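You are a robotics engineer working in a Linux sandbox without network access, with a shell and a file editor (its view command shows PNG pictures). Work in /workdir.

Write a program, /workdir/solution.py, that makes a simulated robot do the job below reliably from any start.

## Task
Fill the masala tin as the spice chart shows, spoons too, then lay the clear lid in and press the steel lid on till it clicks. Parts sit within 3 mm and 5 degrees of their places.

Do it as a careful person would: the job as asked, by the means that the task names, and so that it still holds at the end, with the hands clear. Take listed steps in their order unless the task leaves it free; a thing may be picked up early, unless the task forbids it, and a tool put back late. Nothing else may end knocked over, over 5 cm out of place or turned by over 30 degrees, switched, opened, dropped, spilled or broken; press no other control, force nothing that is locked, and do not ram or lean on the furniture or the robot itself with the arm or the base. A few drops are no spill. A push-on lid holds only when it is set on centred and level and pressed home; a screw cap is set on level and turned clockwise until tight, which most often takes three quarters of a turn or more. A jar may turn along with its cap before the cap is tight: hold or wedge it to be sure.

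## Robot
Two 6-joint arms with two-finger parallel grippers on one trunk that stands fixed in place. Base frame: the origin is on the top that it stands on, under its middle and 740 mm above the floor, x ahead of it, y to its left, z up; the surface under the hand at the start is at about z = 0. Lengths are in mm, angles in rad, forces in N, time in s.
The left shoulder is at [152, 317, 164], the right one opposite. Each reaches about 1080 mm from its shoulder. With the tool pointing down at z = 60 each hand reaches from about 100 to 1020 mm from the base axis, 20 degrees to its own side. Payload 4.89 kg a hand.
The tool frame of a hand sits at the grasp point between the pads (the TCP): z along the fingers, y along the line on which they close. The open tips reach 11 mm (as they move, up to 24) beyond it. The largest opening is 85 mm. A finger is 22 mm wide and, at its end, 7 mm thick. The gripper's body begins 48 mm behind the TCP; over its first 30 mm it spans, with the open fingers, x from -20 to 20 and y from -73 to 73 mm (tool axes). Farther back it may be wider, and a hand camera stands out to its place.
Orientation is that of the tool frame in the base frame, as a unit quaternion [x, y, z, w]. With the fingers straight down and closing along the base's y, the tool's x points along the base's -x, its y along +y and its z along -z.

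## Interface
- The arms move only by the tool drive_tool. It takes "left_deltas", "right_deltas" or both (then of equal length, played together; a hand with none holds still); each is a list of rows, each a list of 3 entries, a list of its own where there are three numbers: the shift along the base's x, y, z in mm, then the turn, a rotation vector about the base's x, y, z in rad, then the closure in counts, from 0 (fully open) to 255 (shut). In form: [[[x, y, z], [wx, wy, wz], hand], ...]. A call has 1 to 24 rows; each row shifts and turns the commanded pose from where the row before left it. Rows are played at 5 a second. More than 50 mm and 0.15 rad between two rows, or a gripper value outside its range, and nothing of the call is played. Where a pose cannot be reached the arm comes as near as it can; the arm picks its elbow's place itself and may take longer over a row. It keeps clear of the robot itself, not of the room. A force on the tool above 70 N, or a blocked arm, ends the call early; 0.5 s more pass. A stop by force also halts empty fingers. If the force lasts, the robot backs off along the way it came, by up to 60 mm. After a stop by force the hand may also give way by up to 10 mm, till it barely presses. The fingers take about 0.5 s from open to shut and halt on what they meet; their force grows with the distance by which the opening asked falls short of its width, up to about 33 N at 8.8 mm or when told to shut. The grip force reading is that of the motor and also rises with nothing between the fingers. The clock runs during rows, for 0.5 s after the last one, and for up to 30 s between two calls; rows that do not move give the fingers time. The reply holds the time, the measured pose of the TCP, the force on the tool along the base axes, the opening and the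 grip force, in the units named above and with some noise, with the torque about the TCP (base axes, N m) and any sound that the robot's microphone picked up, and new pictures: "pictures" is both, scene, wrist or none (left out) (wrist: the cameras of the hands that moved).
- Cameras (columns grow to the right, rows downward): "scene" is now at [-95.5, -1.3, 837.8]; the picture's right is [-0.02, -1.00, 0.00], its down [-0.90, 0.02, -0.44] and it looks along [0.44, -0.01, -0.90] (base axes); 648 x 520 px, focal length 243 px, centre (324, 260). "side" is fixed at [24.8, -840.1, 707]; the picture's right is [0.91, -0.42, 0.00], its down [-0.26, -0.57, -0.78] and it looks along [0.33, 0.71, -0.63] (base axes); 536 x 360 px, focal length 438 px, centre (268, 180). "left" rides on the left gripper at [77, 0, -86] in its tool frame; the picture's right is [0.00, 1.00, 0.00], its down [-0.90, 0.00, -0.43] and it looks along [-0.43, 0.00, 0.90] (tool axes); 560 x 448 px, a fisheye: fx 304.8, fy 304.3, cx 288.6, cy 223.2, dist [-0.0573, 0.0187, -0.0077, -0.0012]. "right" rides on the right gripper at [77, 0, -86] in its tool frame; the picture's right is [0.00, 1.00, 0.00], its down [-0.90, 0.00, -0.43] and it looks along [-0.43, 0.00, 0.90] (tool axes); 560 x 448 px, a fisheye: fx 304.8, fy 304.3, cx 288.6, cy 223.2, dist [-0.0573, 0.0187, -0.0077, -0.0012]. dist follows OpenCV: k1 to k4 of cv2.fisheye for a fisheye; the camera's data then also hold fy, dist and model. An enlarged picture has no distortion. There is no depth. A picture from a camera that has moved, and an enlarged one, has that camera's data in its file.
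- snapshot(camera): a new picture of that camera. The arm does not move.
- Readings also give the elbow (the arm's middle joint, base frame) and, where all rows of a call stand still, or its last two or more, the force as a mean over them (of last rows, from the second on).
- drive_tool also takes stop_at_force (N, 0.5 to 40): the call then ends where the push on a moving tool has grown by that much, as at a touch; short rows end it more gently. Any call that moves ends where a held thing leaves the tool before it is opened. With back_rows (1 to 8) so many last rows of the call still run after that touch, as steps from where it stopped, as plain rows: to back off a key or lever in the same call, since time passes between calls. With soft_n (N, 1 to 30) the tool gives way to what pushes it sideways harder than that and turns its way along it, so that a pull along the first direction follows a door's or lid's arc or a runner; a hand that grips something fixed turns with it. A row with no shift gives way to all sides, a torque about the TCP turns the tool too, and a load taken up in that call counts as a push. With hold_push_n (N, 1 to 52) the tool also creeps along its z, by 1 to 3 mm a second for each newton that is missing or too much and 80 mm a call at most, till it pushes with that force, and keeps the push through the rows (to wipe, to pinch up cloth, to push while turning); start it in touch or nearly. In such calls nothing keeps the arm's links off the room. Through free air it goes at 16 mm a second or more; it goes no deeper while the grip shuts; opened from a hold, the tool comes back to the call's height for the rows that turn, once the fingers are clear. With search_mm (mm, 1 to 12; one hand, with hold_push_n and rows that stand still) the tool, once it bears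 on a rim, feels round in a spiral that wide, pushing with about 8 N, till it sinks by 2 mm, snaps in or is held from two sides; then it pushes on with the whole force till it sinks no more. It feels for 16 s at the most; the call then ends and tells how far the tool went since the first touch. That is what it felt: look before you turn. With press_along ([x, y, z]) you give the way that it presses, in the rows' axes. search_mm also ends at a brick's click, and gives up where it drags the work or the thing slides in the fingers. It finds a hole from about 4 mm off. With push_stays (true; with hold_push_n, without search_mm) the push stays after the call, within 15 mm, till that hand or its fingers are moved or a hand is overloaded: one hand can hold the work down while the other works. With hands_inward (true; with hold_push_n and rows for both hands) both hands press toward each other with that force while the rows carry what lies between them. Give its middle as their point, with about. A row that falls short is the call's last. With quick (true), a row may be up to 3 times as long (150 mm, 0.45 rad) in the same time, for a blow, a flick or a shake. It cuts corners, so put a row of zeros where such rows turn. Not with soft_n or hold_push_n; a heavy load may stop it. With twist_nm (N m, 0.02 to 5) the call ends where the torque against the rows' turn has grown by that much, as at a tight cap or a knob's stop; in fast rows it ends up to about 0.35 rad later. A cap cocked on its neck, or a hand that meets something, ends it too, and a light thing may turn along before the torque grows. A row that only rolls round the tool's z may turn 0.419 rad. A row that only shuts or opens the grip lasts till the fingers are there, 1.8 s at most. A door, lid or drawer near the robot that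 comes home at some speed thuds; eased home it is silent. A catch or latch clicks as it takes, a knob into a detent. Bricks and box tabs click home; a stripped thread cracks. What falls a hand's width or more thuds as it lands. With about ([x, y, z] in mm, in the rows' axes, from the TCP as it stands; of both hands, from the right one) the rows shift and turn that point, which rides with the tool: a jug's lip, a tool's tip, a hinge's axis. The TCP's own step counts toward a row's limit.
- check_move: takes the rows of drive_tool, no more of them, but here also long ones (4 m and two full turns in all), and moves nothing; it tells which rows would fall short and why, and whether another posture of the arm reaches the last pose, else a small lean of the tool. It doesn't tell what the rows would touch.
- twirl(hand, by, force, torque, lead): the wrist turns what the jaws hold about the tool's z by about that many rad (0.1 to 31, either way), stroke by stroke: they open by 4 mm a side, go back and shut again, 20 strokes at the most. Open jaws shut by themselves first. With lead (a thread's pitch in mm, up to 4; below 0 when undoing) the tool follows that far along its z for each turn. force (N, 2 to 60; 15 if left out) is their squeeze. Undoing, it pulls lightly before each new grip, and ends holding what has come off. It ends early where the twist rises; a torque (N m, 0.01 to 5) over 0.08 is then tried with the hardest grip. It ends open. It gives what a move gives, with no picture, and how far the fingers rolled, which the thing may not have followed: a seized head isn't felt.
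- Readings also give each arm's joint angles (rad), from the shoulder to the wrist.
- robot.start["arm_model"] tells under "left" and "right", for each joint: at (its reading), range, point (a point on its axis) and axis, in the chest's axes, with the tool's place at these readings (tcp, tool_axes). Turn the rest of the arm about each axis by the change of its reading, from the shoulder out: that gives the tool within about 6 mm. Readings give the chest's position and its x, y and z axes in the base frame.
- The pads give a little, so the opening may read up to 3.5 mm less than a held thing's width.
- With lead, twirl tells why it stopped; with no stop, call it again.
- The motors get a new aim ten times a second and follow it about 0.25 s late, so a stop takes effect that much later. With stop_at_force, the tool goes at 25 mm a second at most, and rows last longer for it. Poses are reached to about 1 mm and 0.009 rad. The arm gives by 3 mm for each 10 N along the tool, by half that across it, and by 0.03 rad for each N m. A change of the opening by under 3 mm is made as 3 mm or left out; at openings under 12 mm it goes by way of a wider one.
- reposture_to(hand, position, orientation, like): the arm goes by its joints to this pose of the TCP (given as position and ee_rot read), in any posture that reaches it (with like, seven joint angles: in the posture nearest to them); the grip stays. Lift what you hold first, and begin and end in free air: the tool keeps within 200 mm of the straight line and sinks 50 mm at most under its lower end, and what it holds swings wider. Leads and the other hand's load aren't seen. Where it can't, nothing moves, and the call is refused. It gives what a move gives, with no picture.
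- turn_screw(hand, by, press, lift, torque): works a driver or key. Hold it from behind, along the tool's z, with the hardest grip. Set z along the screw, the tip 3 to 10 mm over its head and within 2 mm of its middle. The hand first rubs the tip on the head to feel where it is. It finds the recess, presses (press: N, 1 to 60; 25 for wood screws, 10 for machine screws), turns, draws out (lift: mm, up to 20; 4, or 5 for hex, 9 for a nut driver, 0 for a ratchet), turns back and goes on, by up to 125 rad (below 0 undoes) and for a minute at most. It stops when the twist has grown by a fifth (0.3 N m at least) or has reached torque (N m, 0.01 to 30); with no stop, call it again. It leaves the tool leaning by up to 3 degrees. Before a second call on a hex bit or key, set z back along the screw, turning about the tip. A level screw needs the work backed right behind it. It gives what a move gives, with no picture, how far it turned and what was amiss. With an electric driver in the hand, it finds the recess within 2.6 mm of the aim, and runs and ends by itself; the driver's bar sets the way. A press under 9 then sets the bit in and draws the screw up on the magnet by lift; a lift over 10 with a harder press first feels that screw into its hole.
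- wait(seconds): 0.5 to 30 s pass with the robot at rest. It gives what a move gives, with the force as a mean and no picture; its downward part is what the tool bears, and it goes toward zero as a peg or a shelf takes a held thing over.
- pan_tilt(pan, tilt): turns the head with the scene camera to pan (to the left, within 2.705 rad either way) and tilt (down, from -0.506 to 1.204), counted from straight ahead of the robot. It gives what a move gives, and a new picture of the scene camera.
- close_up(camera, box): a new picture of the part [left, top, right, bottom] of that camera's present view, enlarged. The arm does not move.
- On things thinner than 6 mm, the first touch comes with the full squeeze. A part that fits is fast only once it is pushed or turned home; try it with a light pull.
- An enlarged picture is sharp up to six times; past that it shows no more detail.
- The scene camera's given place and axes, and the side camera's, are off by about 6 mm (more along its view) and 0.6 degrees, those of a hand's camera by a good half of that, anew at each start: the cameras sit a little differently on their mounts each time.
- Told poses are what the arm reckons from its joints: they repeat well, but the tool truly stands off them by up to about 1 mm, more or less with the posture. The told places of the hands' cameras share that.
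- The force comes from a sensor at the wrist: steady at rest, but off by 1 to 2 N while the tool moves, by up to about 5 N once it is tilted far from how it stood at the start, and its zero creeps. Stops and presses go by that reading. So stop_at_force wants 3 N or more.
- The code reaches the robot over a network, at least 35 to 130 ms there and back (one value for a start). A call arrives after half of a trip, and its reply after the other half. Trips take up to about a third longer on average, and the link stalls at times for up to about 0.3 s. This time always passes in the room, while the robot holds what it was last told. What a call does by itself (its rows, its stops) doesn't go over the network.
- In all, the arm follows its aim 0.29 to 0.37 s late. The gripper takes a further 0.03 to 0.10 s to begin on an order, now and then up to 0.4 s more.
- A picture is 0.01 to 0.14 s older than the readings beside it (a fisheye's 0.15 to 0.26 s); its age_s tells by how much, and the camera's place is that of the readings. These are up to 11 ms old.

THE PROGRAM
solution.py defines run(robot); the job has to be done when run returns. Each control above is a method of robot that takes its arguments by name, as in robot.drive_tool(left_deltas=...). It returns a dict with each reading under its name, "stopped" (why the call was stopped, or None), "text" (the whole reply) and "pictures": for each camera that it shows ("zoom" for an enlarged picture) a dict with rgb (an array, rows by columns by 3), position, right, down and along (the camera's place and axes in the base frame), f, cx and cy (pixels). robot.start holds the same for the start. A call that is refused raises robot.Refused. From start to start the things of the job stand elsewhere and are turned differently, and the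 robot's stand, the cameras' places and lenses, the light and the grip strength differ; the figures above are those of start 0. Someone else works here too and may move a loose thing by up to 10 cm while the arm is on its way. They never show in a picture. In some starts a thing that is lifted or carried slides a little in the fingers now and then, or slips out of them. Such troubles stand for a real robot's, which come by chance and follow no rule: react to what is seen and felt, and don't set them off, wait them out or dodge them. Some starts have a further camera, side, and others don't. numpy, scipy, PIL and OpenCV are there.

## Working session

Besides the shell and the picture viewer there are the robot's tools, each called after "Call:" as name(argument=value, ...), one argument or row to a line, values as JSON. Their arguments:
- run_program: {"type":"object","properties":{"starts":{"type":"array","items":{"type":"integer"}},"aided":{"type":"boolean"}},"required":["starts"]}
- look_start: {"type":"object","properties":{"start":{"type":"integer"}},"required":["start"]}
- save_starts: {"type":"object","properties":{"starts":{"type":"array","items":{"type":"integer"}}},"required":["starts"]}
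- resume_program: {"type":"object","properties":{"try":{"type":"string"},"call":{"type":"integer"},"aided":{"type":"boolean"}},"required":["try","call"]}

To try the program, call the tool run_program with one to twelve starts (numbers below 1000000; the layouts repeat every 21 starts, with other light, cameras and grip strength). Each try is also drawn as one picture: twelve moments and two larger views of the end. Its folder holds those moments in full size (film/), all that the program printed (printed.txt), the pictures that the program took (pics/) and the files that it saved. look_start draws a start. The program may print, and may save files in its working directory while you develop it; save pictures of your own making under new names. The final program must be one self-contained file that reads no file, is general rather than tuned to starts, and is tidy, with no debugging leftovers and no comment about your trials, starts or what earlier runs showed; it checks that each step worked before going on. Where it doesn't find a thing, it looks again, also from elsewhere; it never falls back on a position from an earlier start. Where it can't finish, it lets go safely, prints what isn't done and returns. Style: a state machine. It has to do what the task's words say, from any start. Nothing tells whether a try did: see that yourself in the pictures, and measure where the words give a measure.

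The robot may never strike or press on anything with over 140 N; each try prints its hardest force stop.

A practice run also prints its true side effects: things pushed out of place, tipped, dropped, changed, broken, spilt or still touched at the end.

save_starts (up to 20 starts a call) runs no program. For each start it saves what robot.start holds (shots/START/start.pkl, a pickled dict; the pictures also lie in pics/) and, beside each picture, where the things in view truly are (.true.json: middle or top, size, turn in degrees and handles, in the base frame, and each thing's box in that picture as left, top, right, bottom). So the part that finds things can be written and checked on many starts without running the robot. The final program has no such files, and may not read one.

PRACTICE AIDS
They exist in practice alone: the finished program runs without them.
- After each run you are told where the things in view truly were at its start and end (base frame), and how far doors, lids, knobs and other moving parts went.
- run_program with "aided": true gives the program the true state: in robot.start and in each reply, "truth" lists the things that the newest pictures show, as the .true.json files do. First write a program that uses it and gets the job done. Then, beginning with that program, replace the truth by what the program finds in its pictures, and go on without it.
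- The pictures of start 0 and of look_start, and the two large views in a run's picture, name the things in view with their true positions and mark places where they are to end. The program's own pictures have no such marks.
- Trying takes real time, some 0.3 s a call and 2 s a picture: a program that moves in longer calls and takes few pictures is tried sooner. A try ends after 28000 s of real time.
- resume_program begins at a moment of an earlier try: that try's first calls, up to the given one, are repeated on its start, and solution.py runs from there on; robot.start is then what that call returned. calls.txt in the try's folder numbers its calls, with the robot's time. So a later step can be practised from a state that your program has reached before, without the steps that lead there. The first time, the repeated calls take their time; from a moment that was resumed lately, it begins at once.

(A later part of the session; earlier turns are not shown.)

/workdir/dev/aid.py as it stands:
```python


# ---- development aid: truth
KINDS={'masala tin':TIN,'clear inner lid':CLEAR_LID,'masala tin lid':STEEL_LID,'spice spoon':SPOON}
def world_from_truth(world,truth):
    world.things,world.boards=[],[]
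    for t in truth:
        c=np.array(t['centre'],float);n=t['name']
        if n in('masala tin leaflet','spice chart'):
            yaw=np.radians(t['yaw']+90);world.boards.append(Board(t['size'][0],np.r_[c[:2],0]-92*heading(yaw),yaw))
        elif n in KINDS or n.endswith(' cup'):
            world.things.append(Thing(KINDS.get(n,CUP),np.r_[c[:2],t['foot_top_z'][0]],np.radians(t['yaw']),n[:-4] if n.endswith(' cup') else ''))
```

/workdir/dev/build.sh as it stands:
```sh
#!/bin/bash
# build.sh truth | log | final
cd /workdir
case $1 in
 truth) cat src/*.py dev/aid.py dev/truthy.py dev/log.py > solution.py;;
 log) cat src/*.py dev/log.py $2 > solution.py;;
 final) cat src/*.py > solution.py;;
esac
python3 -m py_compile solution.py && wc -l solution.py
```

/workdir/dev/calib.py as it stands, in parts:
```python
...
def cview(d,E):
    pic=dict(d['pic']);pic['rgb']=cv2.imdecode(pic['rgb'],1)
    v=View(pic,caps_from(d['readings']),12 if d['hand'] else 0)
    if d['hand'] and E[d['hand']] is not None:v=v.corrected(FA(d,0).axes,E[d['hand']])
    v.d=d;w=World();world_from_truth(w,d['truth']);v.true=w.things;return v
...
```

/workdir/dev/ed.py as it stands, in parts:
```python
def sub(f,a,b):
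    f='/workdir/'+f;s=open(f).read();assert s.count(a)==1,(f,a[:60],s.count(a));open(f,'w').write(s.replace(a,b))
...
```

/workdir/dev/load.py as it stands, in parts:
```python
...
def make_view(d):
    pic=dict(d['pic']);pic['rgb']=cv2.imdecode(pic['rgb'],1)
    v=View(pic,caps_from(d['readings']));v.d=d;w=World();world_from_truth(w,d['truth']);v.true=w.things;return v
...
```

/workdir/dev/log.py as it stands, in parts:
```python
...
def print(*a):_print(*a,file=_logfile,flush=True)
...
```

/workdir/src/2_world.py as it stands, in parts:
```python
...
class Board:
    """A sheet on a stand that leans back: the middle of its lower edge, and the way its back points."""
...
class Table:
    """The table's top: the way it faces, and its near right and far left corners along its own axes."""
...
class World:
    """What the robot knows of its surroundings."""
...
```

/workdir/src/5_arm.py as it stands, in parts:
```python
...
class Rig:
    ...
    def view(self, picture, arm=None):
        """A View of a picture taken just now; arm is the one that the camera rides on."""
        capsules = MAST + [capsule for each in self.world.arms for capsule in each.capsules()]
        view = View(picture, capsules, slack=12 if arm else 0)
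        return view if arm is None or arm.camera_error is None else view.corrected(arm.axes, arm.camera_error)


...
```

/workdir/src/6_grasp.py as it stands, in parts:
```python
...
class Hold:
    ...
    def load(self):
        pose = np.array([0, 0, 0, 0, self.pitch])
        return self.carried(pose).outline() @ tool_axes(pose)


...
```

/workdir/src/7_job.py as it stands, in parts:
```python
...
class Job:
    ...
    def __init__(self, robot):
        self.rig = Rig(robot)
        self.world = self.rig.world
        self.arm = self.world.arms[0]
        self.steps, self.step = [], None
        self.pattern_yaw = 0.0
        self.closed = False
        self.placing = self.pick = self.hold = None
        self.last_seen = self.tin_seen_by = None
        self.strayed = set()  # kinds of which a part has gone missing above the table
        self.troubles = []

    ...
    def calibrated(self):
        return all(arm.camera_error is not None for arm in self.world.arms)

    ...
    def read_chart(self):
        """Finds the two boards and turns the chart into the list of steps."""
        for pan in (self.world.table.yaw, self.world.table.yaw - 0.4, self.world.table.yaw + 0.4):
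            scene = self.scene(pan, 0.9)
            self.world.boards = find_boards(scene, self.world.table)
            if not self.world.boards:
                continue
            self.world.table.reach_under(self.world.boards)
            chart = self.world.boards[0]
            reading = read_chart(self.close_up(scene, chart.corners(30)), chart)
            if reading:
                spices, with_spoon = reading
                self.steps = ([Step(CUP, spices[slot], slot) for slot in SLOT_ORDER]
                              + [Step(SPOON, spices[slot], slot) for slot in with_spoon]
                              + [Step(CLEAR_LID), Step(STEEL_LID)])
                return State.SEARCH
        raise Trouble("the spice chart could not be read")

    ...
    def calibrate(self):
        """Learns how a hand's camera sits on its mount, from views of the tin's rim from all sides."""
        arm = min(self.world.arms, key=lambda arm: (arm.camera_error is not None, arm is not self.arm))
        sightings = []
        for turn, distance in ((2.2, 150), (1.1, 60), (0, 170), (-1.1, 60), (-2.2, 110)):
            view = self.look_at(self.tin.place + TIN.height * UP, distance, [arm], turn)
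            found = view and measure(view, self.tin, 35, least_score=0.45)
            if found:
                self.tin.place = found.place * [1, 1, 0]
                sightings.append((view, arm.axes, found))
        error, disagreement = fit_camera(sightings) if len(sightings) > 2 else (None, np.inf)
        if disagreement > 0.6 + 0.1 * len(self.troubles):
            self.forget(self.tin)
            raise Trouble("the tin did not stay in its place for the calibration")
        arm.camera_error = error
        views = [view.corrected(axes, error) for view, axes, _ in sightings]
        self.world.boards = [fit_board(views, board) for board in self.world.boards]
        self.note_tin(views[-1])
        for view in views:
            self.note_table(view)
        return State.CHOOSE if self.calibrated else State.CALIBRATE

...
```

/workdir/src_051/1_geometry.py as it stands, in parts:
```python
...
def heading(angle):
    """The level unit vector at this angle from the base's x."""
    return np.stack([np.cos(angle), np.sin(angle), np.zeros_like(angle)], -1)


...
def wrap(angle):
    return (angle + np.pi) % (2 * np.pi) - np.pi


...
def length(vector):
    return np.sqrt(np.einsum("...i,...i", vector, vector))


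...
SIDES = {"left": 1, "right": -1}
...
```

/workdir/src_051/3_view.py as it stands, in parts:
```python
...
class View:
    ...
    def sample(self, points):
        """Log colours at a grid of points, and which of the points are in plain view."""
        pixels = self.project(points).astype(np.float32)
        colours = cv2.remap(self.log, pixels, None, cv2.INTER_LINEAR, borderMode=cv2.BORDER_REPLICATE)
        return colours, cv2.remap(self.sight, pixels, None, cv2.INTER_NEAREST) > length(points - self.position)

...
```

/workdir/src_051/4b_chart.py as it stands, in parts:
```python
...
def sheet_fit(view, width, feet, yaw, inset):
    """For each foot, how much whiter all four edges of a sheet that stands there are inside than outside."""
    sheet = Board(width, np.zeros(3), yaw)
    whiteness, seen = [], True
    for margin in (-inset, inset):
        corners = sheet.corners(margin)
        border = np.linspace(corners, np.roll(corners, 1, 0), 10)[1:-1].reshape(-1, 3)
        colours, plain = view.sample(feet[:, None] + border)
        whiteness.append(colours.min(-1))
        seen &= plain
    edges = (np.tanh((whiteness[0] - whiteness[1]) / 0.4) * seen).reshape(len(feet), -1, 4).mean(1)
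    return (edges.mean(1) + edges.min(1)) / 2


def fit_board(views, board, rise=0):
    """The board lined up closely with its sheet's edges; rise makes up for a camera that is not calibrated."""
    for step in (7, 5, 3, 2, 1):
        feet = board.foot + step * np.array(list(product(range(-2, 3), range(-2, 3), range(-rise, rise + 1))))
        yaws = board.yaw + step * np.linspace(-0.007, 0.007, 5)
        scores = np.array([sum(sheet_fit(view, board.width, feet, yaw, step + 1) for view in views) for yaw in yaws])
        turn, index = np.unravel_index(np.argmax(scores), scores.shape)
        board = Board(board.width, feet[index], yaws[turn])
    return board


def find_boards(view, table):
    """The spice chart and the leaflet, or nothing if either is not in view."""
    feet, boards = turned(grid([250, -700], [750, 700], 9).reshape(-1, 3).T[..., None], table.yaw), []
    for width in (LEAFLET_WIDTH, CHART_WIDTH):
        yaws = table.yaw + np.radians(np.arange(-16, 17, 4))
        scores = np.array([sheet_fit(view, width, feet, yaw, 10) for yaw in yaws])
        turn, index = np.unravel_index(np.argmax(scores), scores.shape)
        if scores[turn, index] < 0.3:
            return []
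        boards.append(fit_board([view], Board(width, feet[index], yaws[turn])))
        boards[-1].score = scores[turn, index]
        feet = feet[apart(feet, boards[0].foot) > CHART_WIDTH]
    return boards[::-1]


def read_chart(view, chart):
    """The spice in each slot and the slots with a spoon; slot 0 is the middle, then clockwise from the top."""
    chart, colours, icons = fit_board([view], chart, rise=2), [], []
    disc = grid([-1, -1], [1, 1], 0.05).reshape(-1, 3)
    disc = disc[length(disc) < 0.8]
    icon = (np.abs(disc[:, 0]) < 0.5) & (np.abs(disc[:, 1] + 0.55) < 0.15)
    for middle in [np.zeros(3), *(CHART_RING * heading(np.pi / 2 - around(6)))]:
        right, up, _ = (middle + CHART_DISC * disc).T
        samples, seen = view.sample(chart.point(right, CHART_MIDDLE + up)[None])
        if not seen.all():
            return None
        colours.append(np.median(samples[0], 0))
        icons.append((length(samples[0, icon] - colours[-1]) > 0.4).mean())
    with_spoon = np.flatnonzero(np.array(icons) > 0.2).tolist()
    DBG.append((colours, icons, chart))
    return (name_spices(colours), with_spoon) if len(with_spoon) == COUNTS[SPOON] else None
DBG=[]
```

```bash
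cd /workdir/dev && cat > t_b2.py <<'E'
from sv import *
import os,glob
np.set_printoptions(suppress=True,precision=0,linewidth=220)
runs=[r for r in sorted(os.listdir('/workdir/runs')) if r[:3] in('031','032','040','042','051','055','059','060')]
cache='/workdir/dev/board_cache.pkl'
if os.path.exists(cache):D=pickle.load(open(cache,'rb'))
else:
    D={}
    for r in runs:
        try:V=pickle.load(open(f'/workdir/runs/{r}/views.pkl','rb'))
        except Exception as e:print(r,e);continue
        T={t['name']:t for d in V[:20] for t in d['truth'] if t['name'] in('masala tin leaflet','spice chart')}
        if len(T)<2:continue
        E={h:next((d['err'] for d in V if d['hand']==h and d['err'] is not None),None) for h in SIDES}
        try:
            dm=pickle.loads(pickle.load(open(f'/workdir/runs/{r}/dumps.pkl','rb'))[0]);E={h:a[1] for h,a in zip(SIDES,dm['arms'])}
        except Exception:pass
        D[r]=([d for d in V if d['state'] in('read_chart','calibrate','search')][:16],list(T.values()),E)
    pickle.dump(D,open(cache,'wb'))
def err(B,TB):
    return ' '.join('(%4.0f %4.0f %5.1f)'%((b.foot-t.foot)@heading(t.yaw),(b.foot-t.foot)@heading(t.yaw+np.pi/2),np.degrees(wrap(b.yaw-t.yaw))) for b,t in zip(B,TB))
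if __name__=='__main__':
  for r,(V,T,E) in D.items():
    w=World();world_from_truth(w,T);TB=sorted(w.boards,key=lambda b:b.width)
    d=[d for d in V if d['state']=='read_chart'][-2];B=find_boards(make_view(d),Table(*d['table']));s=r+' '+err(B,TB)
    for h in dict.fromkeys(d['hand'] for d in V if d['state']=='calibrate'):
        vs=[cview(d,E) for d in V if d['state']=='calibrate' and d['hand']==h][-5:]
        B=[fit_board(vs,b) for b in B];s+=' | '+err(B,TB)
    print(s,flush=True)
E
time python3 t_b2.py
```

```text
031_start0 (   9  -10  -0.8) (  14   -4   0.4) | (  -2    3   0.8) (  -2   -9  -0.4) | (  -2    1   0.2) (   2    1  -2.2)
031_start2 (   0   10  -1.5) (   9   14   2.3) | (  -2    1  -1.3) (   2  -14   0.7) | (  -3    1  -1.5) (   4    2  -1.3)
031_start3 (  -2   -4   0.4) (  -4   -4   0.0) | (  -1    1   0.4) (  -2   -1  -0.2) | (  -1    1   0.2) (   0   -0  -1.0)
031_start5 (   1   -9   1.4) (  -3   -8   0.6) | (   2   -2   1.0) (  -0   -2  -0.2) | (  -1   -1   0.2) (   6   -1  -1.2)
031_start6 (   7    2   0.4) (   8    6   0.0) | (   1   -0   0.2) (   2    2  -1.2) | (  -1    0  -0.6) (   5    1  -1.8)
031_start7 (  -2   17  -0.1) (  -2   13   0.1) | (   5    2   1.5) (  -1    2   0.5) | (  -4    1   0.3) (  -1   -2   0.1)
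031_start8 (  -8    7  -0.3) ( -11    1  -0.1) | (  -1    0  -0.3) (   2   -4  -0.9) | (  -2    1   0.5) (   1    0  -0.7)
031_start9 (  -4   16  -0.1) (   3   14  -1.1) | (  -1    1   0.7) (  -1  -12  -0.5) | (  -1    3  -0.3) (   0    0  -0.3)
032_start10 (  -4   -4   0.3) (  -9   -3   0.5) | (   0   -0  -0.5) (   1  -11   0.7) | (  -1    4  -0.3) (  -2    2   1.3)
032_start11 (   4   -2  -0.2) (   6   -3  -1.0) | (  -1   -1   0.4) (   2   -1  -0.6) | (  -0    4   0.4) (   0  -19  -1.4)
032_start12 (  -9   10   0.2) ( -10    9   0.4) | (  -2    0  -0.4) (  -1   -1  -0.0) | (  -1   -1  -1.0) (   4   -1  -1.0)
032_start13 (  -2    2   0.6) (  -1   -2  -1.2) | (   0   -1   0.6) (   1    0  -1.2) | (  -1    0  -0.2) (  -5  -33   1.0)
032_start14 (   1   -9  -0.5) (   9   -5   1.5) | (  -3   -0   0.1) (  -1  -34  -0.5) | (  -2   -2   3.1) (   1  -22  -0.7)
032_start15 ( -14    9  -0.4) ( -13    4   0.2) | (  -1    1  -0.2) (  -1   -0   0.8) | (   1    5   0.4) (  -3    4   0.6)
032_start16 (  -6   -3   0.1) (  -2   -2  -0.9) | (   2   14   0.1) (   5   -1  -1.7)
032_start17 (  -1    5  -0.7) (   3    3  -0.3) | (   1    1  -0.1) (   1   -1  -0.5) | (  -1    1  -0.7) (   1    1  -0.5)
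032_start18 (   1    2   0.2) (   1   -4  -0.6) | (  -0    0  -0.0) (   1    2   0.0) | (  -1   -0   0.8) (   0   -2  -0.8)
032_start19 (  -7    3  -0.3) (  -8    1   0.5) | (  -1    1  -0.1) (  -1    1   0.5) | (  -3    0   0.7) (   1   -1  -0.7)
032_start20 (  -2    6  -0.4) (  -4    7   0.6) | (   1    2  -0.4) (  -1    0   0.2) | (  -1    1  -0.4) (   2   -0  -0.6)
032_start7 (  -2   15   0.7) (  -2   13   0.3) | (   3    1  -0.1) (   1   -1  -0.5) | (  -3   -4   1.1) (  -0   -2  -0.1)
040_start22 (  -8    2  -0.9) (  -1    0   0.1) | (  -1   -1  -0.3) (   1  -14  -0.3) | (   0   -1   1.9) (  -2   -1   1.1)
040_start23 (  -9   -4   0.0) (  -1  -12  -2.6) | (   0    2  -0.2) (  -0  -13   0.8) | ( -15    8  -7.4) (   5    2  -1.4)
040_start24 ( -12   -7  -0.4) ( -10   -8  -1.0) | (  -0    1   0.0) (  -1  -10   0.2) | (   1    1  -0.2) (  -1    0  -0.4)
040_start25 (  -3    4   0.6) (  -5    3   0.0) | (   0    3   0.4) (  -0    1  -0.4) | (  -1    0  -1.2) (   2    1  -0.8)
040_start26 (   3    2   0.8) (   1    4   0.8) | (   1   -2   0.6) (   2   -0  -1.4) | (  -2   -2   0.2) (   2   -1   0.0)
040_start27 ( -11  -14   1.1) ( -11  -13   0.3) | (   0   -1   0.7) (   1   -2  -1.3) | (   1   -3   0.3) (   6   -0  -1.3)
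040_start28 (  -0    6  -0.4) (   7    8   0.4) | (  -1   -1   1.8) (  -0   -3  -0.2) | (   1   -2   0.6) (   4   -4  -0.6)
040_start29 (   4    9  -0.3) (   7   10   1.1) | (   1    7  -0.5) (   0    5   0.5) | (  -1    1   0.5) (   1    1  -0.9)
040_start30 (   6    4  -0.2) (  11    1  -1.0) | (   1    5  -0.8) (   4    3  -1.6) | (  -0    3  -0.6) (   2    1  -0.6)
040_start31 ( -11  -12   0.1) ( -16  -17   0.3) | (  -0   15  -0.1) (  -1   -1  -0.1) | (  -2    1  -0.7) (  -1   -2   0.9)
040_start32 (  -2  -16   0.1) (   2  -14  -0.3) | (  -0   -2  -0.1) (   3   -1  -0.1) | (  -0    0   1.9) (   2  -34  -0.1)
040_start33 (   4    1   0.4) (   3    4   0.8) | (  -3    1  -0.4) (  -1    1   0.2) | (  -3   -1   0.0) (   1   -2  -0.6)
042_start34 ( -11    2   1.0) ( -11    3   0.2) | (  -1   -0  -0.2) (  -5   -4   2.0) | (  -1   -1  -0.2) (  -2  -30   0.2)
042_start35 (  -3   -2   0.4) (  -5   -5  -1.0) | (  -1    0   0.8) (  -2    0   0.2) | (  -3   -1   3.2) (  -0    1  -0.8)
042_start36 ( -10  -12  -0.0) (  -6  -17  -1.0) | (  -2   -0  -0.0) (   1   -0   0.2) | (  -1    1   0.2) (   1   -0  -0.2)
042_start37 ( -17    9   1.4) ( -20    5   0.6) | (   1   -2  -0.8) (   3   -6  -0.4) | (   2   -5  -0.0) (   9   -5  -2.0)
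042_start38 (  -1   -3  -0.8) (   1   -5   0.0) | (   1    1  -0.6) (   2    2  -0.6) | (   0    2  -0.6) (   0    2  -0.4)
042_start39 (  -4    3   0.0) (  -1    2   0.2) | (  -2    1   0.0) (   0   -6   0.0) | (  -1    1   1.0) (  -2    1   0.4)
042_start40 ( -11    2  -1.1) (  -8   -2  -0.1) | (  -0   -0   0.9) (   0  -27   0.5) | (  -2    0  -0.5) (   1  -50  -0.3)
042_start41 ( -18   -0  -1.4) ( -13   -5  -0.6) | (   1    2  -0.8) (  -0    1   0.2) | (   1    1  -0.2) (  -1   -0   0.0)
042_start43 ( -10   -2  -0.5) (  -5   -4   0.3) | (  -2   -1  -0.3) (   0    1  -0.1) | (  -1    0   0.3) (   1    2  -0.5)
042_start44 (   5    2  -0.5) (   5    6   2.3) | (   0   -1  -0.3) (   2  -16   0.5) | (   1    4  -0.1) (   0    1  -0.9)
042_start45 ( -10   -7  -0.6) (  -6   -8  -1.6) | (  -1    1   0.2) (  -2  -34   0.4) | (  -2   -0  -1.4) (   1  -48  -0.6)
042_start46 ( -18    0   0.7) ( -19   -5  -0.9) | (  -1    1  -0.1) (   0    1  -0.5) | (  -2   -0  -0.7) (   3    1  -1.7)
051_start47 (   1   -3  -1.2) (   8   -3  -0.4) | (   1   -1   0.6) (  -0    1   0.4) | (   0   -2  -0.2) (   2   -3   0.0)
051_start48 ( -14    4   1.0) ( -12    1  -1.2) | (   1    0   0.8) (  -0    2  -0.8) | (  -2   -1  -0.6) (   3    0  -1.0)
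051_start49 (   5  -10   0.3) (   5   -9   0.7) | (  -2   -1  -0.3) (  -1  -31   0.1) | (   1    2   0.9) (   2  -42  -0.1)
051_start50 (  11  -21   0.5) (   9  -23  -0.1) | (  -2    0   0.5) (  -0  -33   0.3) | (  -2    1   0.1) (   2    0  -1.3)
051_start51 (  -1    6  -0.6) (  -1    8  -0.4) | (  -1    1   0.4) (  -0  -10  -0.2) | (  -3    1  -1.0) (   1   -1  -0.4)
051_start52 (  -3    4  -0.6) (  -1    4   1.0) | (   1    1  -0.6) (   1  -13   0.6) | (  -1    3  -2.4) (  -1   -3   1.0)
051_start53 (  10    1   0.1) (  13    8   1.3) | (   1    0   1.5) (   3    2  -0.1) | (  -1    1   0.7) (   1  -10  -1.1)
051_start54 (   3   -1   0.0) (   3    0  -0.0) | (  -4   -2  -0.8) (   0   -5  -0.6) | ( -42  -14   0.2) (  -1   -3  -0.0)
051_start55 (  -8    2   1.8) ( -10    1  -0.0) | (   0   -0   0.6) (   4    2  -2.2) | (  -1   -2  -0.4) (   6  -17  -2.6)
051_start56 (  -4    6   0.7) (  -5    6  -0.1) | (  -3    0   0.5) (  -4    1  -0.7) | (  -2   -1  -0.1) (   1   -2  -0.7)
051_start57 (  -7  -13   0.2) (  -3  -15  -0.8) | (  -2   -1  -0.8) (   2   -1   0.2) | (  -3   -0  -0.6) (   2   -3  -0.0)
051_start58 ( -19    5   0.8) ( -20    7   0.0) | (  -0   23  -1.2) (   1   -7   0.6) | (  -1   -0  -0.6) (   2    1  -1.6)
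055_start59 (  -9   -7   0.3) ( -12  -10  -1.5) | (  -1    2  -1.3) (   2  -18  -0.5) | (  -2    0  -0.1) (   1  -23  -0.1)
055_start60 (  -7    3   0.0) (  -4    0  -1.0) | (  -0   -0   0.2) (  -0    1   0.0) | (  -2    3  -0.4) (   0   -0  -0.2)
055_start61 ( -13   -5  -0.1) ( -12   -9  -1.5) | (   0    1   0.7) (  -1  -25   0.5) | (  -4   -1  -0.9) (   1  -28  -0.5)
055_start62 (  -3    2  -0.4) (  -4   -2   0.2) | (   1    1  -0.6) (  -1   -2   0.6) | (   1    3  -1.4) (  -1    1  -0.4)
055_start64 (  -5   -3   0.6) (  -9   -4   0.6) | (  -2    2  -0.6) (  -1  -11  -0.4) | (  -1    2  -1.2) (  -3    3   0.8)
055_start65 (   0  -11   0.0) (   1  -11   0.2) | (  -1   -0   0.0) (  -1  -18   0.8) | (  -8    3  -4.2) (   3    0  -1.2)
059_start66 (  -3    7  -0.2) (  -1    7   1.0) | (   0    1   0.2) (  -0  -12   0.2) | (   2   -1   1.4) (   1    0  -0.4)
059_start67 (  12    3  -1.2) (  16    3  -0.2) | (   0    3   0.2) (  -1    2  -0.2) | (  -2    1  -0.2) (   2    1  -1.4)
059_start68 (  -4   -1   0.0) (  -2   -1   0.2) | (   2   -2   0.8) (   1   -0   0.0) | (  -1   -1  -0.2) (   1   -0  -0.2)
059_start69 (  -8    7   0.4) (  -5    5  -0.4) | (  -0   -0   0.4) (   0  -18   0.4) | (   1   -1  -0.2) (   3    2  -1.2)
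059_start70 (  -5   -5   0.6) (  -6   -8   0.6) | (   1   -0   0.2) (   3  -32  -0.0) | (  -2   -1   0.8) (   2  -28  -0.0)
059_start71 (  -6   -3   0.2) (  -7   -6  -0.4) | (  -1    2  -0.2) (  -1  -32   0.6) | (  -1    4   0.2) (   2    2  -0.8)
060_start72 (   0   -1  -0.1) (   4    0  -0.9) | (   1    2   0.3) (  -0    2  -0.3) | (  -1    2  -0.7) (   1   -2  -0.5)
060_start73 (   7  -17   0.0) (   0  -16   0.0) | (   1   -1   0.6) (   1  -14   0.6) | (  -1   -1   0.0) (   1   -3   1.4)
060_start74 (   1    6   0.4) (  -2    8   0.6) | (  -1   -2   0.4) (   1   -1  -0.4) | (  -2   -2   0.4) (   3   -1  -1.0)
060_start75 ( -16    4   0.8) ( -27   -7  -2.4) | (   1   -0  -0.0) ( -35  -19  -7.6) | (  -1   -1  -0.0) ( -37  -34 -13.8)
060_start76 (   5   -4   0.3) (   1    1   0.5) | (  -2    4   0.9) (   0   -7  -1.3) | (  -1   -1  -0.1) (   2    1  -1.5)
060_start77 ( -16    8   0.3) ( -15    5  -1.1) | (  -0   -2   0.5) (  -0   -0  -1.1) | (  -1   -2   3.3) (  -1   -0  -0.9)
real	2m30.958s
user	2m21.414s
sys	0m7.627s
```

```bash
cd /workdir/dev && cat > t_b3.py <<'E'
from t_b2 import *
def edges_fit(view, width, feet, yaw, inset):
    sheet = Board(width, np.zeros(3), yaw)
    whiteness, seen = [], True
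    for margin in (-inset, inset):
        corners = sheet.corners(margin)
        border = np.linspace(corners, np.roll(corners, 1, 0), 10)[1:-1].reshape(-1, 3)
        colours, plain = view.sample(feet[:, None] + border)
        whiteness.append(colours.min(-1))
        seen &= plain
    return (np.tanh((whiteness[0] - whiteness[1]) / 0.4) * seen).reshape(len(feet), -1, 4).mean(1)
def fit2(views, first, lam, rise=0):
    board=first
    for step,count in ((5,6),(2,3),(1,2)):
        span=range(-count,count+1)
        feet = board.foot + step * np.array(list(product(span, span, range(-rise, rise + 1))))
        yaws = board.yaw + step * np.linspace(-0.01, 0.01, 7)
        scores = np.array([np.mean([edges_fit(view, board.width, feet, yaw, step + 1).mean(1) for view in views],0) for yaw in yaws])
        scores -= lam*(length(feet-first.foot)+300*np.abs(yaws-first.yaw)[:,None])
        turn, index = np.unravel_index(np.argmax(scores), scores.shape)
        board = Board(board.width, feet[index], yaws[turn])
    return board
def e3(B,TB):return [[(b.foot-t.foot)@heading(t.yaw),(b.foot-t.foot)@heading(t.yaw+np.pi/2),np.degrees(wrap(b.yaw-t.yaw))] for b,t in zip(B,TB)]
R={}
for r,(V,T,E) in D.items():
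    w=World();world_from_truth(w,T);TB=sorted(w.boards,key=lambda b:b.width)
    d=[d for d in V if d['state']=='read_chart'][-2];B=find_boards(make_view(d),Table(*d['table']))
    R.setdefault('scene',[]).append(e3(B,TB))
    H=[[cview(d,E) for d in V if d['state']=='calibrate' and d['hand']==h][-5:] for h in dict.fromkeys(d['hand'] for d in V if d['state']=='calibrate')]
    for lam in (0.0005,0.001,0.002):
        R.setdefault((lam,1),[]).append(e3([fit2(H[0],b,lam) for b in B],TB))
        R.setdefault((lam,2),[]).append(e3([fit2(sum(H,[]),b,lam) for b in B],TB))
np.set_printoptions(precision=1)
for k,x in R.items():
    x=np.abs(np.array(x));print(k,'rms',np.sqrt((x**2).mean(0)).ravel(),'max',x.max(0).ravel(),[list(D)[i] for i in x.reshape(len(x),-1).argmax(0)])
E
time python3 t_b3.py
```

```text
scene rms [8.1 7.6 0.6 8.9 8.  0.9] max [19.1 20.8  1.8 26.9 22.5  2.6] ['051_start58', '051_start50', '051_start55', '060_start75', '051_start50', '040_start23']
(0.0005, 1) rms [1.6 5.6 0.5 1.4 8.7 0.5] max [ 5.2 33.7  1.4  4.1 30.4  1.6] ['042_start37', '031_start7', '042_start37', '051_start56', '051_start50', '040_start30']
(0.0005, 2) rms [1.3 1.7 0.4 1.4 3.7 0.5] max [ 3.1  5.8  1.1  3.7 19.9  1.2] ['031_start7', '032_start16', '051_start53', '042_start37', '055_start59', '032_start13']
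(0.001, 1) rms [1.5 3.6 0.5 2.9 7.1 0.5] max [ 4.2 17.3  1.6 21.2 29.1  1.2] ['042_start37', '031_start9', '051_start55', '051_start58', '051_start50', '032_start13']
(0.001, 2) rms [1.4 2.3 0.5 1.3 4.  0.6] max [ 3.6 13.5  1.3  3.4 19.9  1.2] ['031_start0', '032_start7', '031_start2', '042_start37', '055_start59', '051_start48']
(0.002, 1) rms [1.4 5.4 0.6 3.9 7.9 0.6] max [ 3.6 19.6  1.8 22.4 29.1  1.7] ['031_start0', '031_start7', '051_start55', '042_start37', '051_start50', '031_start2']
(0.002, 2) rms [1.3 4.2 0.6 3.8 6.5 0.6] max [ 3.6 16.3  1.5 21.9 25.   1.4] ['031_start0', '031_start9', '031_start2', '051_start58', '051_start50', '042_start45']
real	3m53.659s
user	3m53.173s
sys	0m2.713s
```

```bash
cd /workdir/dev && cat ed.py && python3 - <<'E'
from ed import *
sub(C,'''    """For each foot, how much whiter all four edges of a sheet that stands there are inside than outside."""''','''    """For each foot, how much whiter each edge of a sheet that stands there is inside than outside."""''')
sub(C,'''    edges = (np.tanh((whiteness[0] - whiteness[1]) / 0.4) * seen).reshape(len(feet), -1, 4).mean(1)
    return (edges.mean(1) + edges.min(1)) / 2
''','''    return (np.tanh((whiteness[0] - whiteness[1]) / 0.4) * seen).reshape(len(feet), -1, 4).mean(1)
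''')
sub(C,'''def fit_board(views, board, rise=0):
    """The board lined up closely with its sheet's edges; rise makes up for a camera that is not calibrated."""
    for step in (7, 5, 3, 2, 1):
        feet = board.foot + step * np.array(list(product(range(-2, 3), range(-2, 3), range(-rise, rise + 1))))
        yaws = board.yaw + step * np.linspace(-0.007, 0.007, 5)
        scores = np.array([sum(sheet_fit(view, board.width, feet, yaw, step + 1) for view in views) for yaw in yaws])
''','''def fit_board(views, rough, rise=0):
    """A board lined up closely with its sheet's edges; rise makes up for a camera that is not calibrated."""
    board = rough
    for step, span in ((5, range(-6, 7)), (2, range(-3, 4)), (1, range(-2, 3))):
        feet = board.foot + step * np.array(list(product(span, span, range(-rise, rise + 1))))
        yaws = board.yaw + step * np.linspace(-0.01, 0.01, 7)
        fits = [[sheet_fit(view, board.width, feet, yaw, step + 1) for yaw in yaws] for view in views]
        strays = length(feet - rough.foot) + 300 * np.abs(yaws - rough.yaw)[:, None]
        scores = np.mean(fits, (0, 3)) - 0.0005 * strays
''')
sub(C,'''        scores = np.array([sheet_fit(view, width, feet, yaw, 10) for yaw in yaws])
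''','''        fits = np.array([sheet_fit(view, width, feet, yaw, 10) for yaw in yaws])
        scores = (fits.mean(-1) + fits.min(-1)) / 2
''')
sub(C,'''        boards[-1].score = scores[turn, index]
''','')
sub(C,'chart, rise=2)','chart, rise=3)')
sub(J,'''        self.world.boards = [fit_board(views, board) for board in self.world.boards]
''','''        self.calibration_views += views
        self.world.boards = [fit_board(self.calibration_views, board) for board in self.world.boards]
''')
sub(J,'''        self.pattern_yaw = 0.0
''','''        self.pattern_yaw = 0.0
        self.calibration_views = []
''')
E
cat > t_b4.py <<'E'
from t_b2 import *
def e3(B,TB):return [[(b.foot-t.foot)@heading(t.yaw),(b.foot-t.foot)@heading(t.yaw+np.pi/2),np.degrees(wrap(b.yaw-t.yaw))] for b,t in zip(B,TB)]
R={};RD=Counter();IC=[]
for r,(V,T,E) in D.items():
    w=World();world_from_truth(w,T);TB=sorted(w.boards,key=lambda b:b.width)
    d,z=[d for d in V if d['state']=='read_chart'][-2:];B=find_boards(make_view(d),Table(*d['table']))
    RD[str(read_chart(make_view(z),B[0]))]+=1;IC.append(DBG[-1][1])
    R.setdefault('scene',[]).append(e3(B,TB))
    H=[[cview(d,E) for d in V if d['state']=='calibrate' and d['hand']==h][-5:] for h in dict.fromkeys(d['hand'] for d in V if d['state']=='calibrate')]
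    B=[fit_board(H[0],b) for b in B];R.setdefault(1,[]).append(e3(B,TB))
    B=[fit_board(sum(H,[]),b) for b in B];R.setdefault(2,[]).append(e3(B,TB))
np.set_printoptions(precision=2)
print(RD,np.min(IC,0),np.max(IC,0))
for k,x in R.items():
    x=np.abs(np.array(x));print(k,'rms',np.sqrt((x**2).mean(0)).ravel(),'max',x.max(0).ravel(),[list(D)[i] for i in x.reshape(len(x),-1).argmax(0)])
E
time python3 t_b4.py
```

```text
def sub(f,a,b):
    f='/workdir/'+f;s=open(f).read();assert s.count(a)==1,(f,a[:60],s.count(a));open(f,'w').write(s.replace(a,b))
def between(f,a,b,new):
    f='/workdir/'+f;s=open(f).read();assert s.count(a)==1,(f,a,s.count(a));i=s.index(a);k=s.index(b,i+len(a)) if b else len(s);open(f,'w').write(s[:i]+new+s[k:])
G,W,V,S,A,P,J='src/1_geometry.py','src/2_world.py','src/3_view.py','src/4a_vision.py','src/5_arm.py','src/6_grasp.py','src/7_job.py'
C='src/4b_chart.py'
T='src/4c_tipped.py'
Counter({"(['salt', 'chilli', 'coriander', 'mustard', 'turmeric', 'cumin', 'cardamom'], [1, 4])": 74}) [0.   0.68 0.   0.   0.8  0.   0.  ] [0.   0.8  0.   0.   0.92 0.   0.  ]
scene rms [8.05 7.53 0.67 8.77 8.03 0.77] max [18.12 21.8   2.05 26.89 22.27  2.76] ['051_start58', '051_start50', '042_start37', '060_start75', '051_start50', '040_start23']
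1 rms [1.58 5.84 0.56 1.38 8.79 0.48] max [ 4.76 33.71  2.05  4.1  30.5   1.19] ['042_start37', '031_start7', '042_start37', '051_start56', '059_start70', '032_start13']
2 rms [1.44 5.57 0.49 1.4  7.22 0.46] max [ 4.32 33.71  1.09  4.65 31.13  1.19] ['031_start7', '031_start7', '042_start37', '042_start37', '042_start45', '032_start13']
real	2m50.885s
user	2m51.312s
sys	0m2.465s
```

```bash
cd /workdir/dev && python3 - <<'E'
from ed import *
sub(J,'''        self.world.boards = [fit_board(self.calibration_views, board) for board in self.world.boards]
''','''        self.world.boards = [fit_board(self.calibration_views, board) for board in self.rough_boards]
''')
sub(J,'''        self.calibration_views = []
''','''        self.rough_boards, self.calibration_views = [], []
''')
sub(J,'''            self.world.boards = find_boards(scene, self.world.table)
''','''            self.world.boards = self.rough_boards = find_boards(scene, self.world.table)
''')
E
cat t_fit.py; time python3 t_fit.py 1 2>&1 | tail -40
```

```text
"""all cup examinations of the given runs, refitted"""
from sv import *
import time,glob,os
np.set_printoptions(suppress=True,precision=2,linewidth=220)
def groups():
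    if os.path.exists('ex.pkl'):return pickle.load(open('ex.pkl','rb'))
    G=[]
    for r in ['044_start37']+[os.path.basename(p) for p in sorted(glob.glob('../runs/045_*'))]:
        g=[]
        for d in load_views(r):
            if d['state']=='examine':g.append(d)
            elif g:
                if g[0]['things'][-1][0]=='cup' :G.append((r,g))
                g=[]
    pickle.dump(G,open('ex.pkl','wb'));return G
def case(r,g):
    w=rworld(g[0],r);vs=[rview(d) for d in g]
    A=np.zeros((3,3));b=np.zeros(3)
    for d in g:
        z=FA(d,0).axes[:,2];P=np.eye(3)-np.outer(z,z);A+=P;b+=P@d['readings'][d['hand']+'_position']
    aim=np.linalg.solve(A,b)
    t=min([t for t in w.all(CUP)],key=lambda t:length(t.place+30*UP-aim));w.things.remove(t)
    T=[o for d in g for o in d['truth'] if o['name'].endswith(' cup') and apart(np.array(o['centre']),aim)<100 and all(apart(np.array(o['centre']),c.place)>9 for c in w.all(CUP))]
    return w,vs,aim,(T[0] if T else None),length(t.place+30*UP-aim)<8
if __name__=='__main__':
  for k,(r,g) in enumerate(groups()):
    if len(sys.argv)>2 and str(k) not in sys.argv[2:]:continue
    w,vs,aim,T,ok=case(r,g)
    if not ok:continue
    out=[];t0=time.time()
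    for s in range(int(sys.argv[1]) if T else 1):
        f=find_askew(vs,w,CUP,aim,np.random.default_rng(s));sc,pl,ti=DBG[-1]
        out.append('%.2f'%sc+(' e%.0f t%.0f'%(length(pl-T['centre']),np.degrees(ti)) if T else '')+('' if f else ' -'))
    print(k,r,g[0]['i'],len(g),T and (T['tilt'],T['centre'][2],int(apart(np.array(T['centre']),w.all(TIN)[0].place))),out,'%.1fs'%((time.time()-t0)/len(out)),flush=True)
5 045_start34 87 4 (0, 24.0, 60) ['0.38 e2 t1'] 6.4s
6 045_start35 38 4 (0, 20.0, 190) ['0.53 e2 t1'] 8.9s
7 045_start35 52 4 (0, 20.0, 181) ['0.63 e1 t1'] 8.9s
8 045_start35 64 4 (87, 32.0, 59) ['0.34 e2 t88'] 5.8s
9 045_start35 70 4 (87, 28.0, 185) ['0.43 e1 t88'] 8.4s
10 045_start35 76 4 (0, 20.0, 191) ['0.65 e2 t2'] 9.0s
11 045_start35 87 4 (0, 20.0, 158) ['0.65 e2 t2'] 8.2s
12 045_start35 103 4 (180, 20.0, 207) ['0.38 e2 t178'] 8.4s
13 045_start35 108 4 None ['0.10 -'] 5.1s
14 045_start35 125 4 (180, 20.0, 207) ['0.38 e2 t179'] 8.7s
15 045_start35 138 4 None ['-0.05 -'] 8.5s
16 045_start35 160 4 None ['0.08 -'] 8.3s
17 045_start35 165 4 None ['0.05 -'] 6.7s
19 045_start35 193 3 None ['0.07 -'] 7.2s
20 045_start35 197 4 None ['0.10 -'] 9.8s
21 045_start35 202 4 None ['-0.02 -'] 9.9s
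22 045_start35 207 4 None ['-0.04 -'] 9.4s
23 045_start38 37 4 (0, 86.0, 91) ['0.53 e1 t1'] 6.9s
24 045_start38 53 4 (0, 20.0, 138) ['0.67 e2 t3'] 8.2s
25 045_start38 70 4 (0, 20.0, 135) ['0.51 e3 t4'] 7.7s
26 045_start39 38 4 (61, 36.0, 61) ['0.47 e2 t62'] 6.4s
27 045_start39 44 4 (0, 20.0, 180) ['0.59 e3 t5'] 9.5s
28 045_start39 60 4 (0, 20.0, 138) ['0.72 e3 t3'] 7.8s
29 045_start39 89 4 (87, 32.0, 59) ['0.39 e2 t89'] 5.2s
30 045_start39 99 4 None ['0.04 -'] 8.6s
31 045_start39 107 4 None ['0.02 -'] 9.2s
32 045_start39 112 4 None ['0.00 -'] 8.4s
35 045_start39 136 4 None ['0.09 -'] 8.3s
36 045_start39 152 4 None ['0.03 -'] 6.5s
37 045_start39 174 4 (87, 32.0, 59) ['0.27 e2 t87'] 6.1s
38 045_start39 180 4 (87, 28.0, 182) ['0.37 e2 t87'] 8.8s
39 045_start39 186 4 (0, 20.0, 183) ['0.61 e3 t2'] 9.2s
40 045_start41 36 4 (0, 20.0, 130) ['0.57 e0 t2'] 8.2s
41 045_start41 52 4 (53, 32.0, 126) ['0.54 e1 t53'] 7.5s
42 045_start41 58 4 (0, 20.0, 181) ['0.70 e4 t4'] 8.3s
43 045_start41 80 4 (0, 24.0, 62) ['0.54 e2 t1'] 6.3s
44 045_start45 36 4 (87, 32.0, 47) ['0.37 e1 t87'] 6.3s
45 045_start45 42 4 (0, 20.0, 183) ['0.53 e2 t1'] 8.6s
46 045_start45 61 4 (0, 20.0, 163) ['0.64 e3 t2'] 7.9s
47 045_start45 82 4 (0, 20.0, 141) ['0.45 e3 t4'] 8.2s
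real	6m6.873s
user	6m19.469s
sys	0m8.033s
```

```bash
cd /workdir && dev/build.sh log
```

```text
2366 solution.py
```

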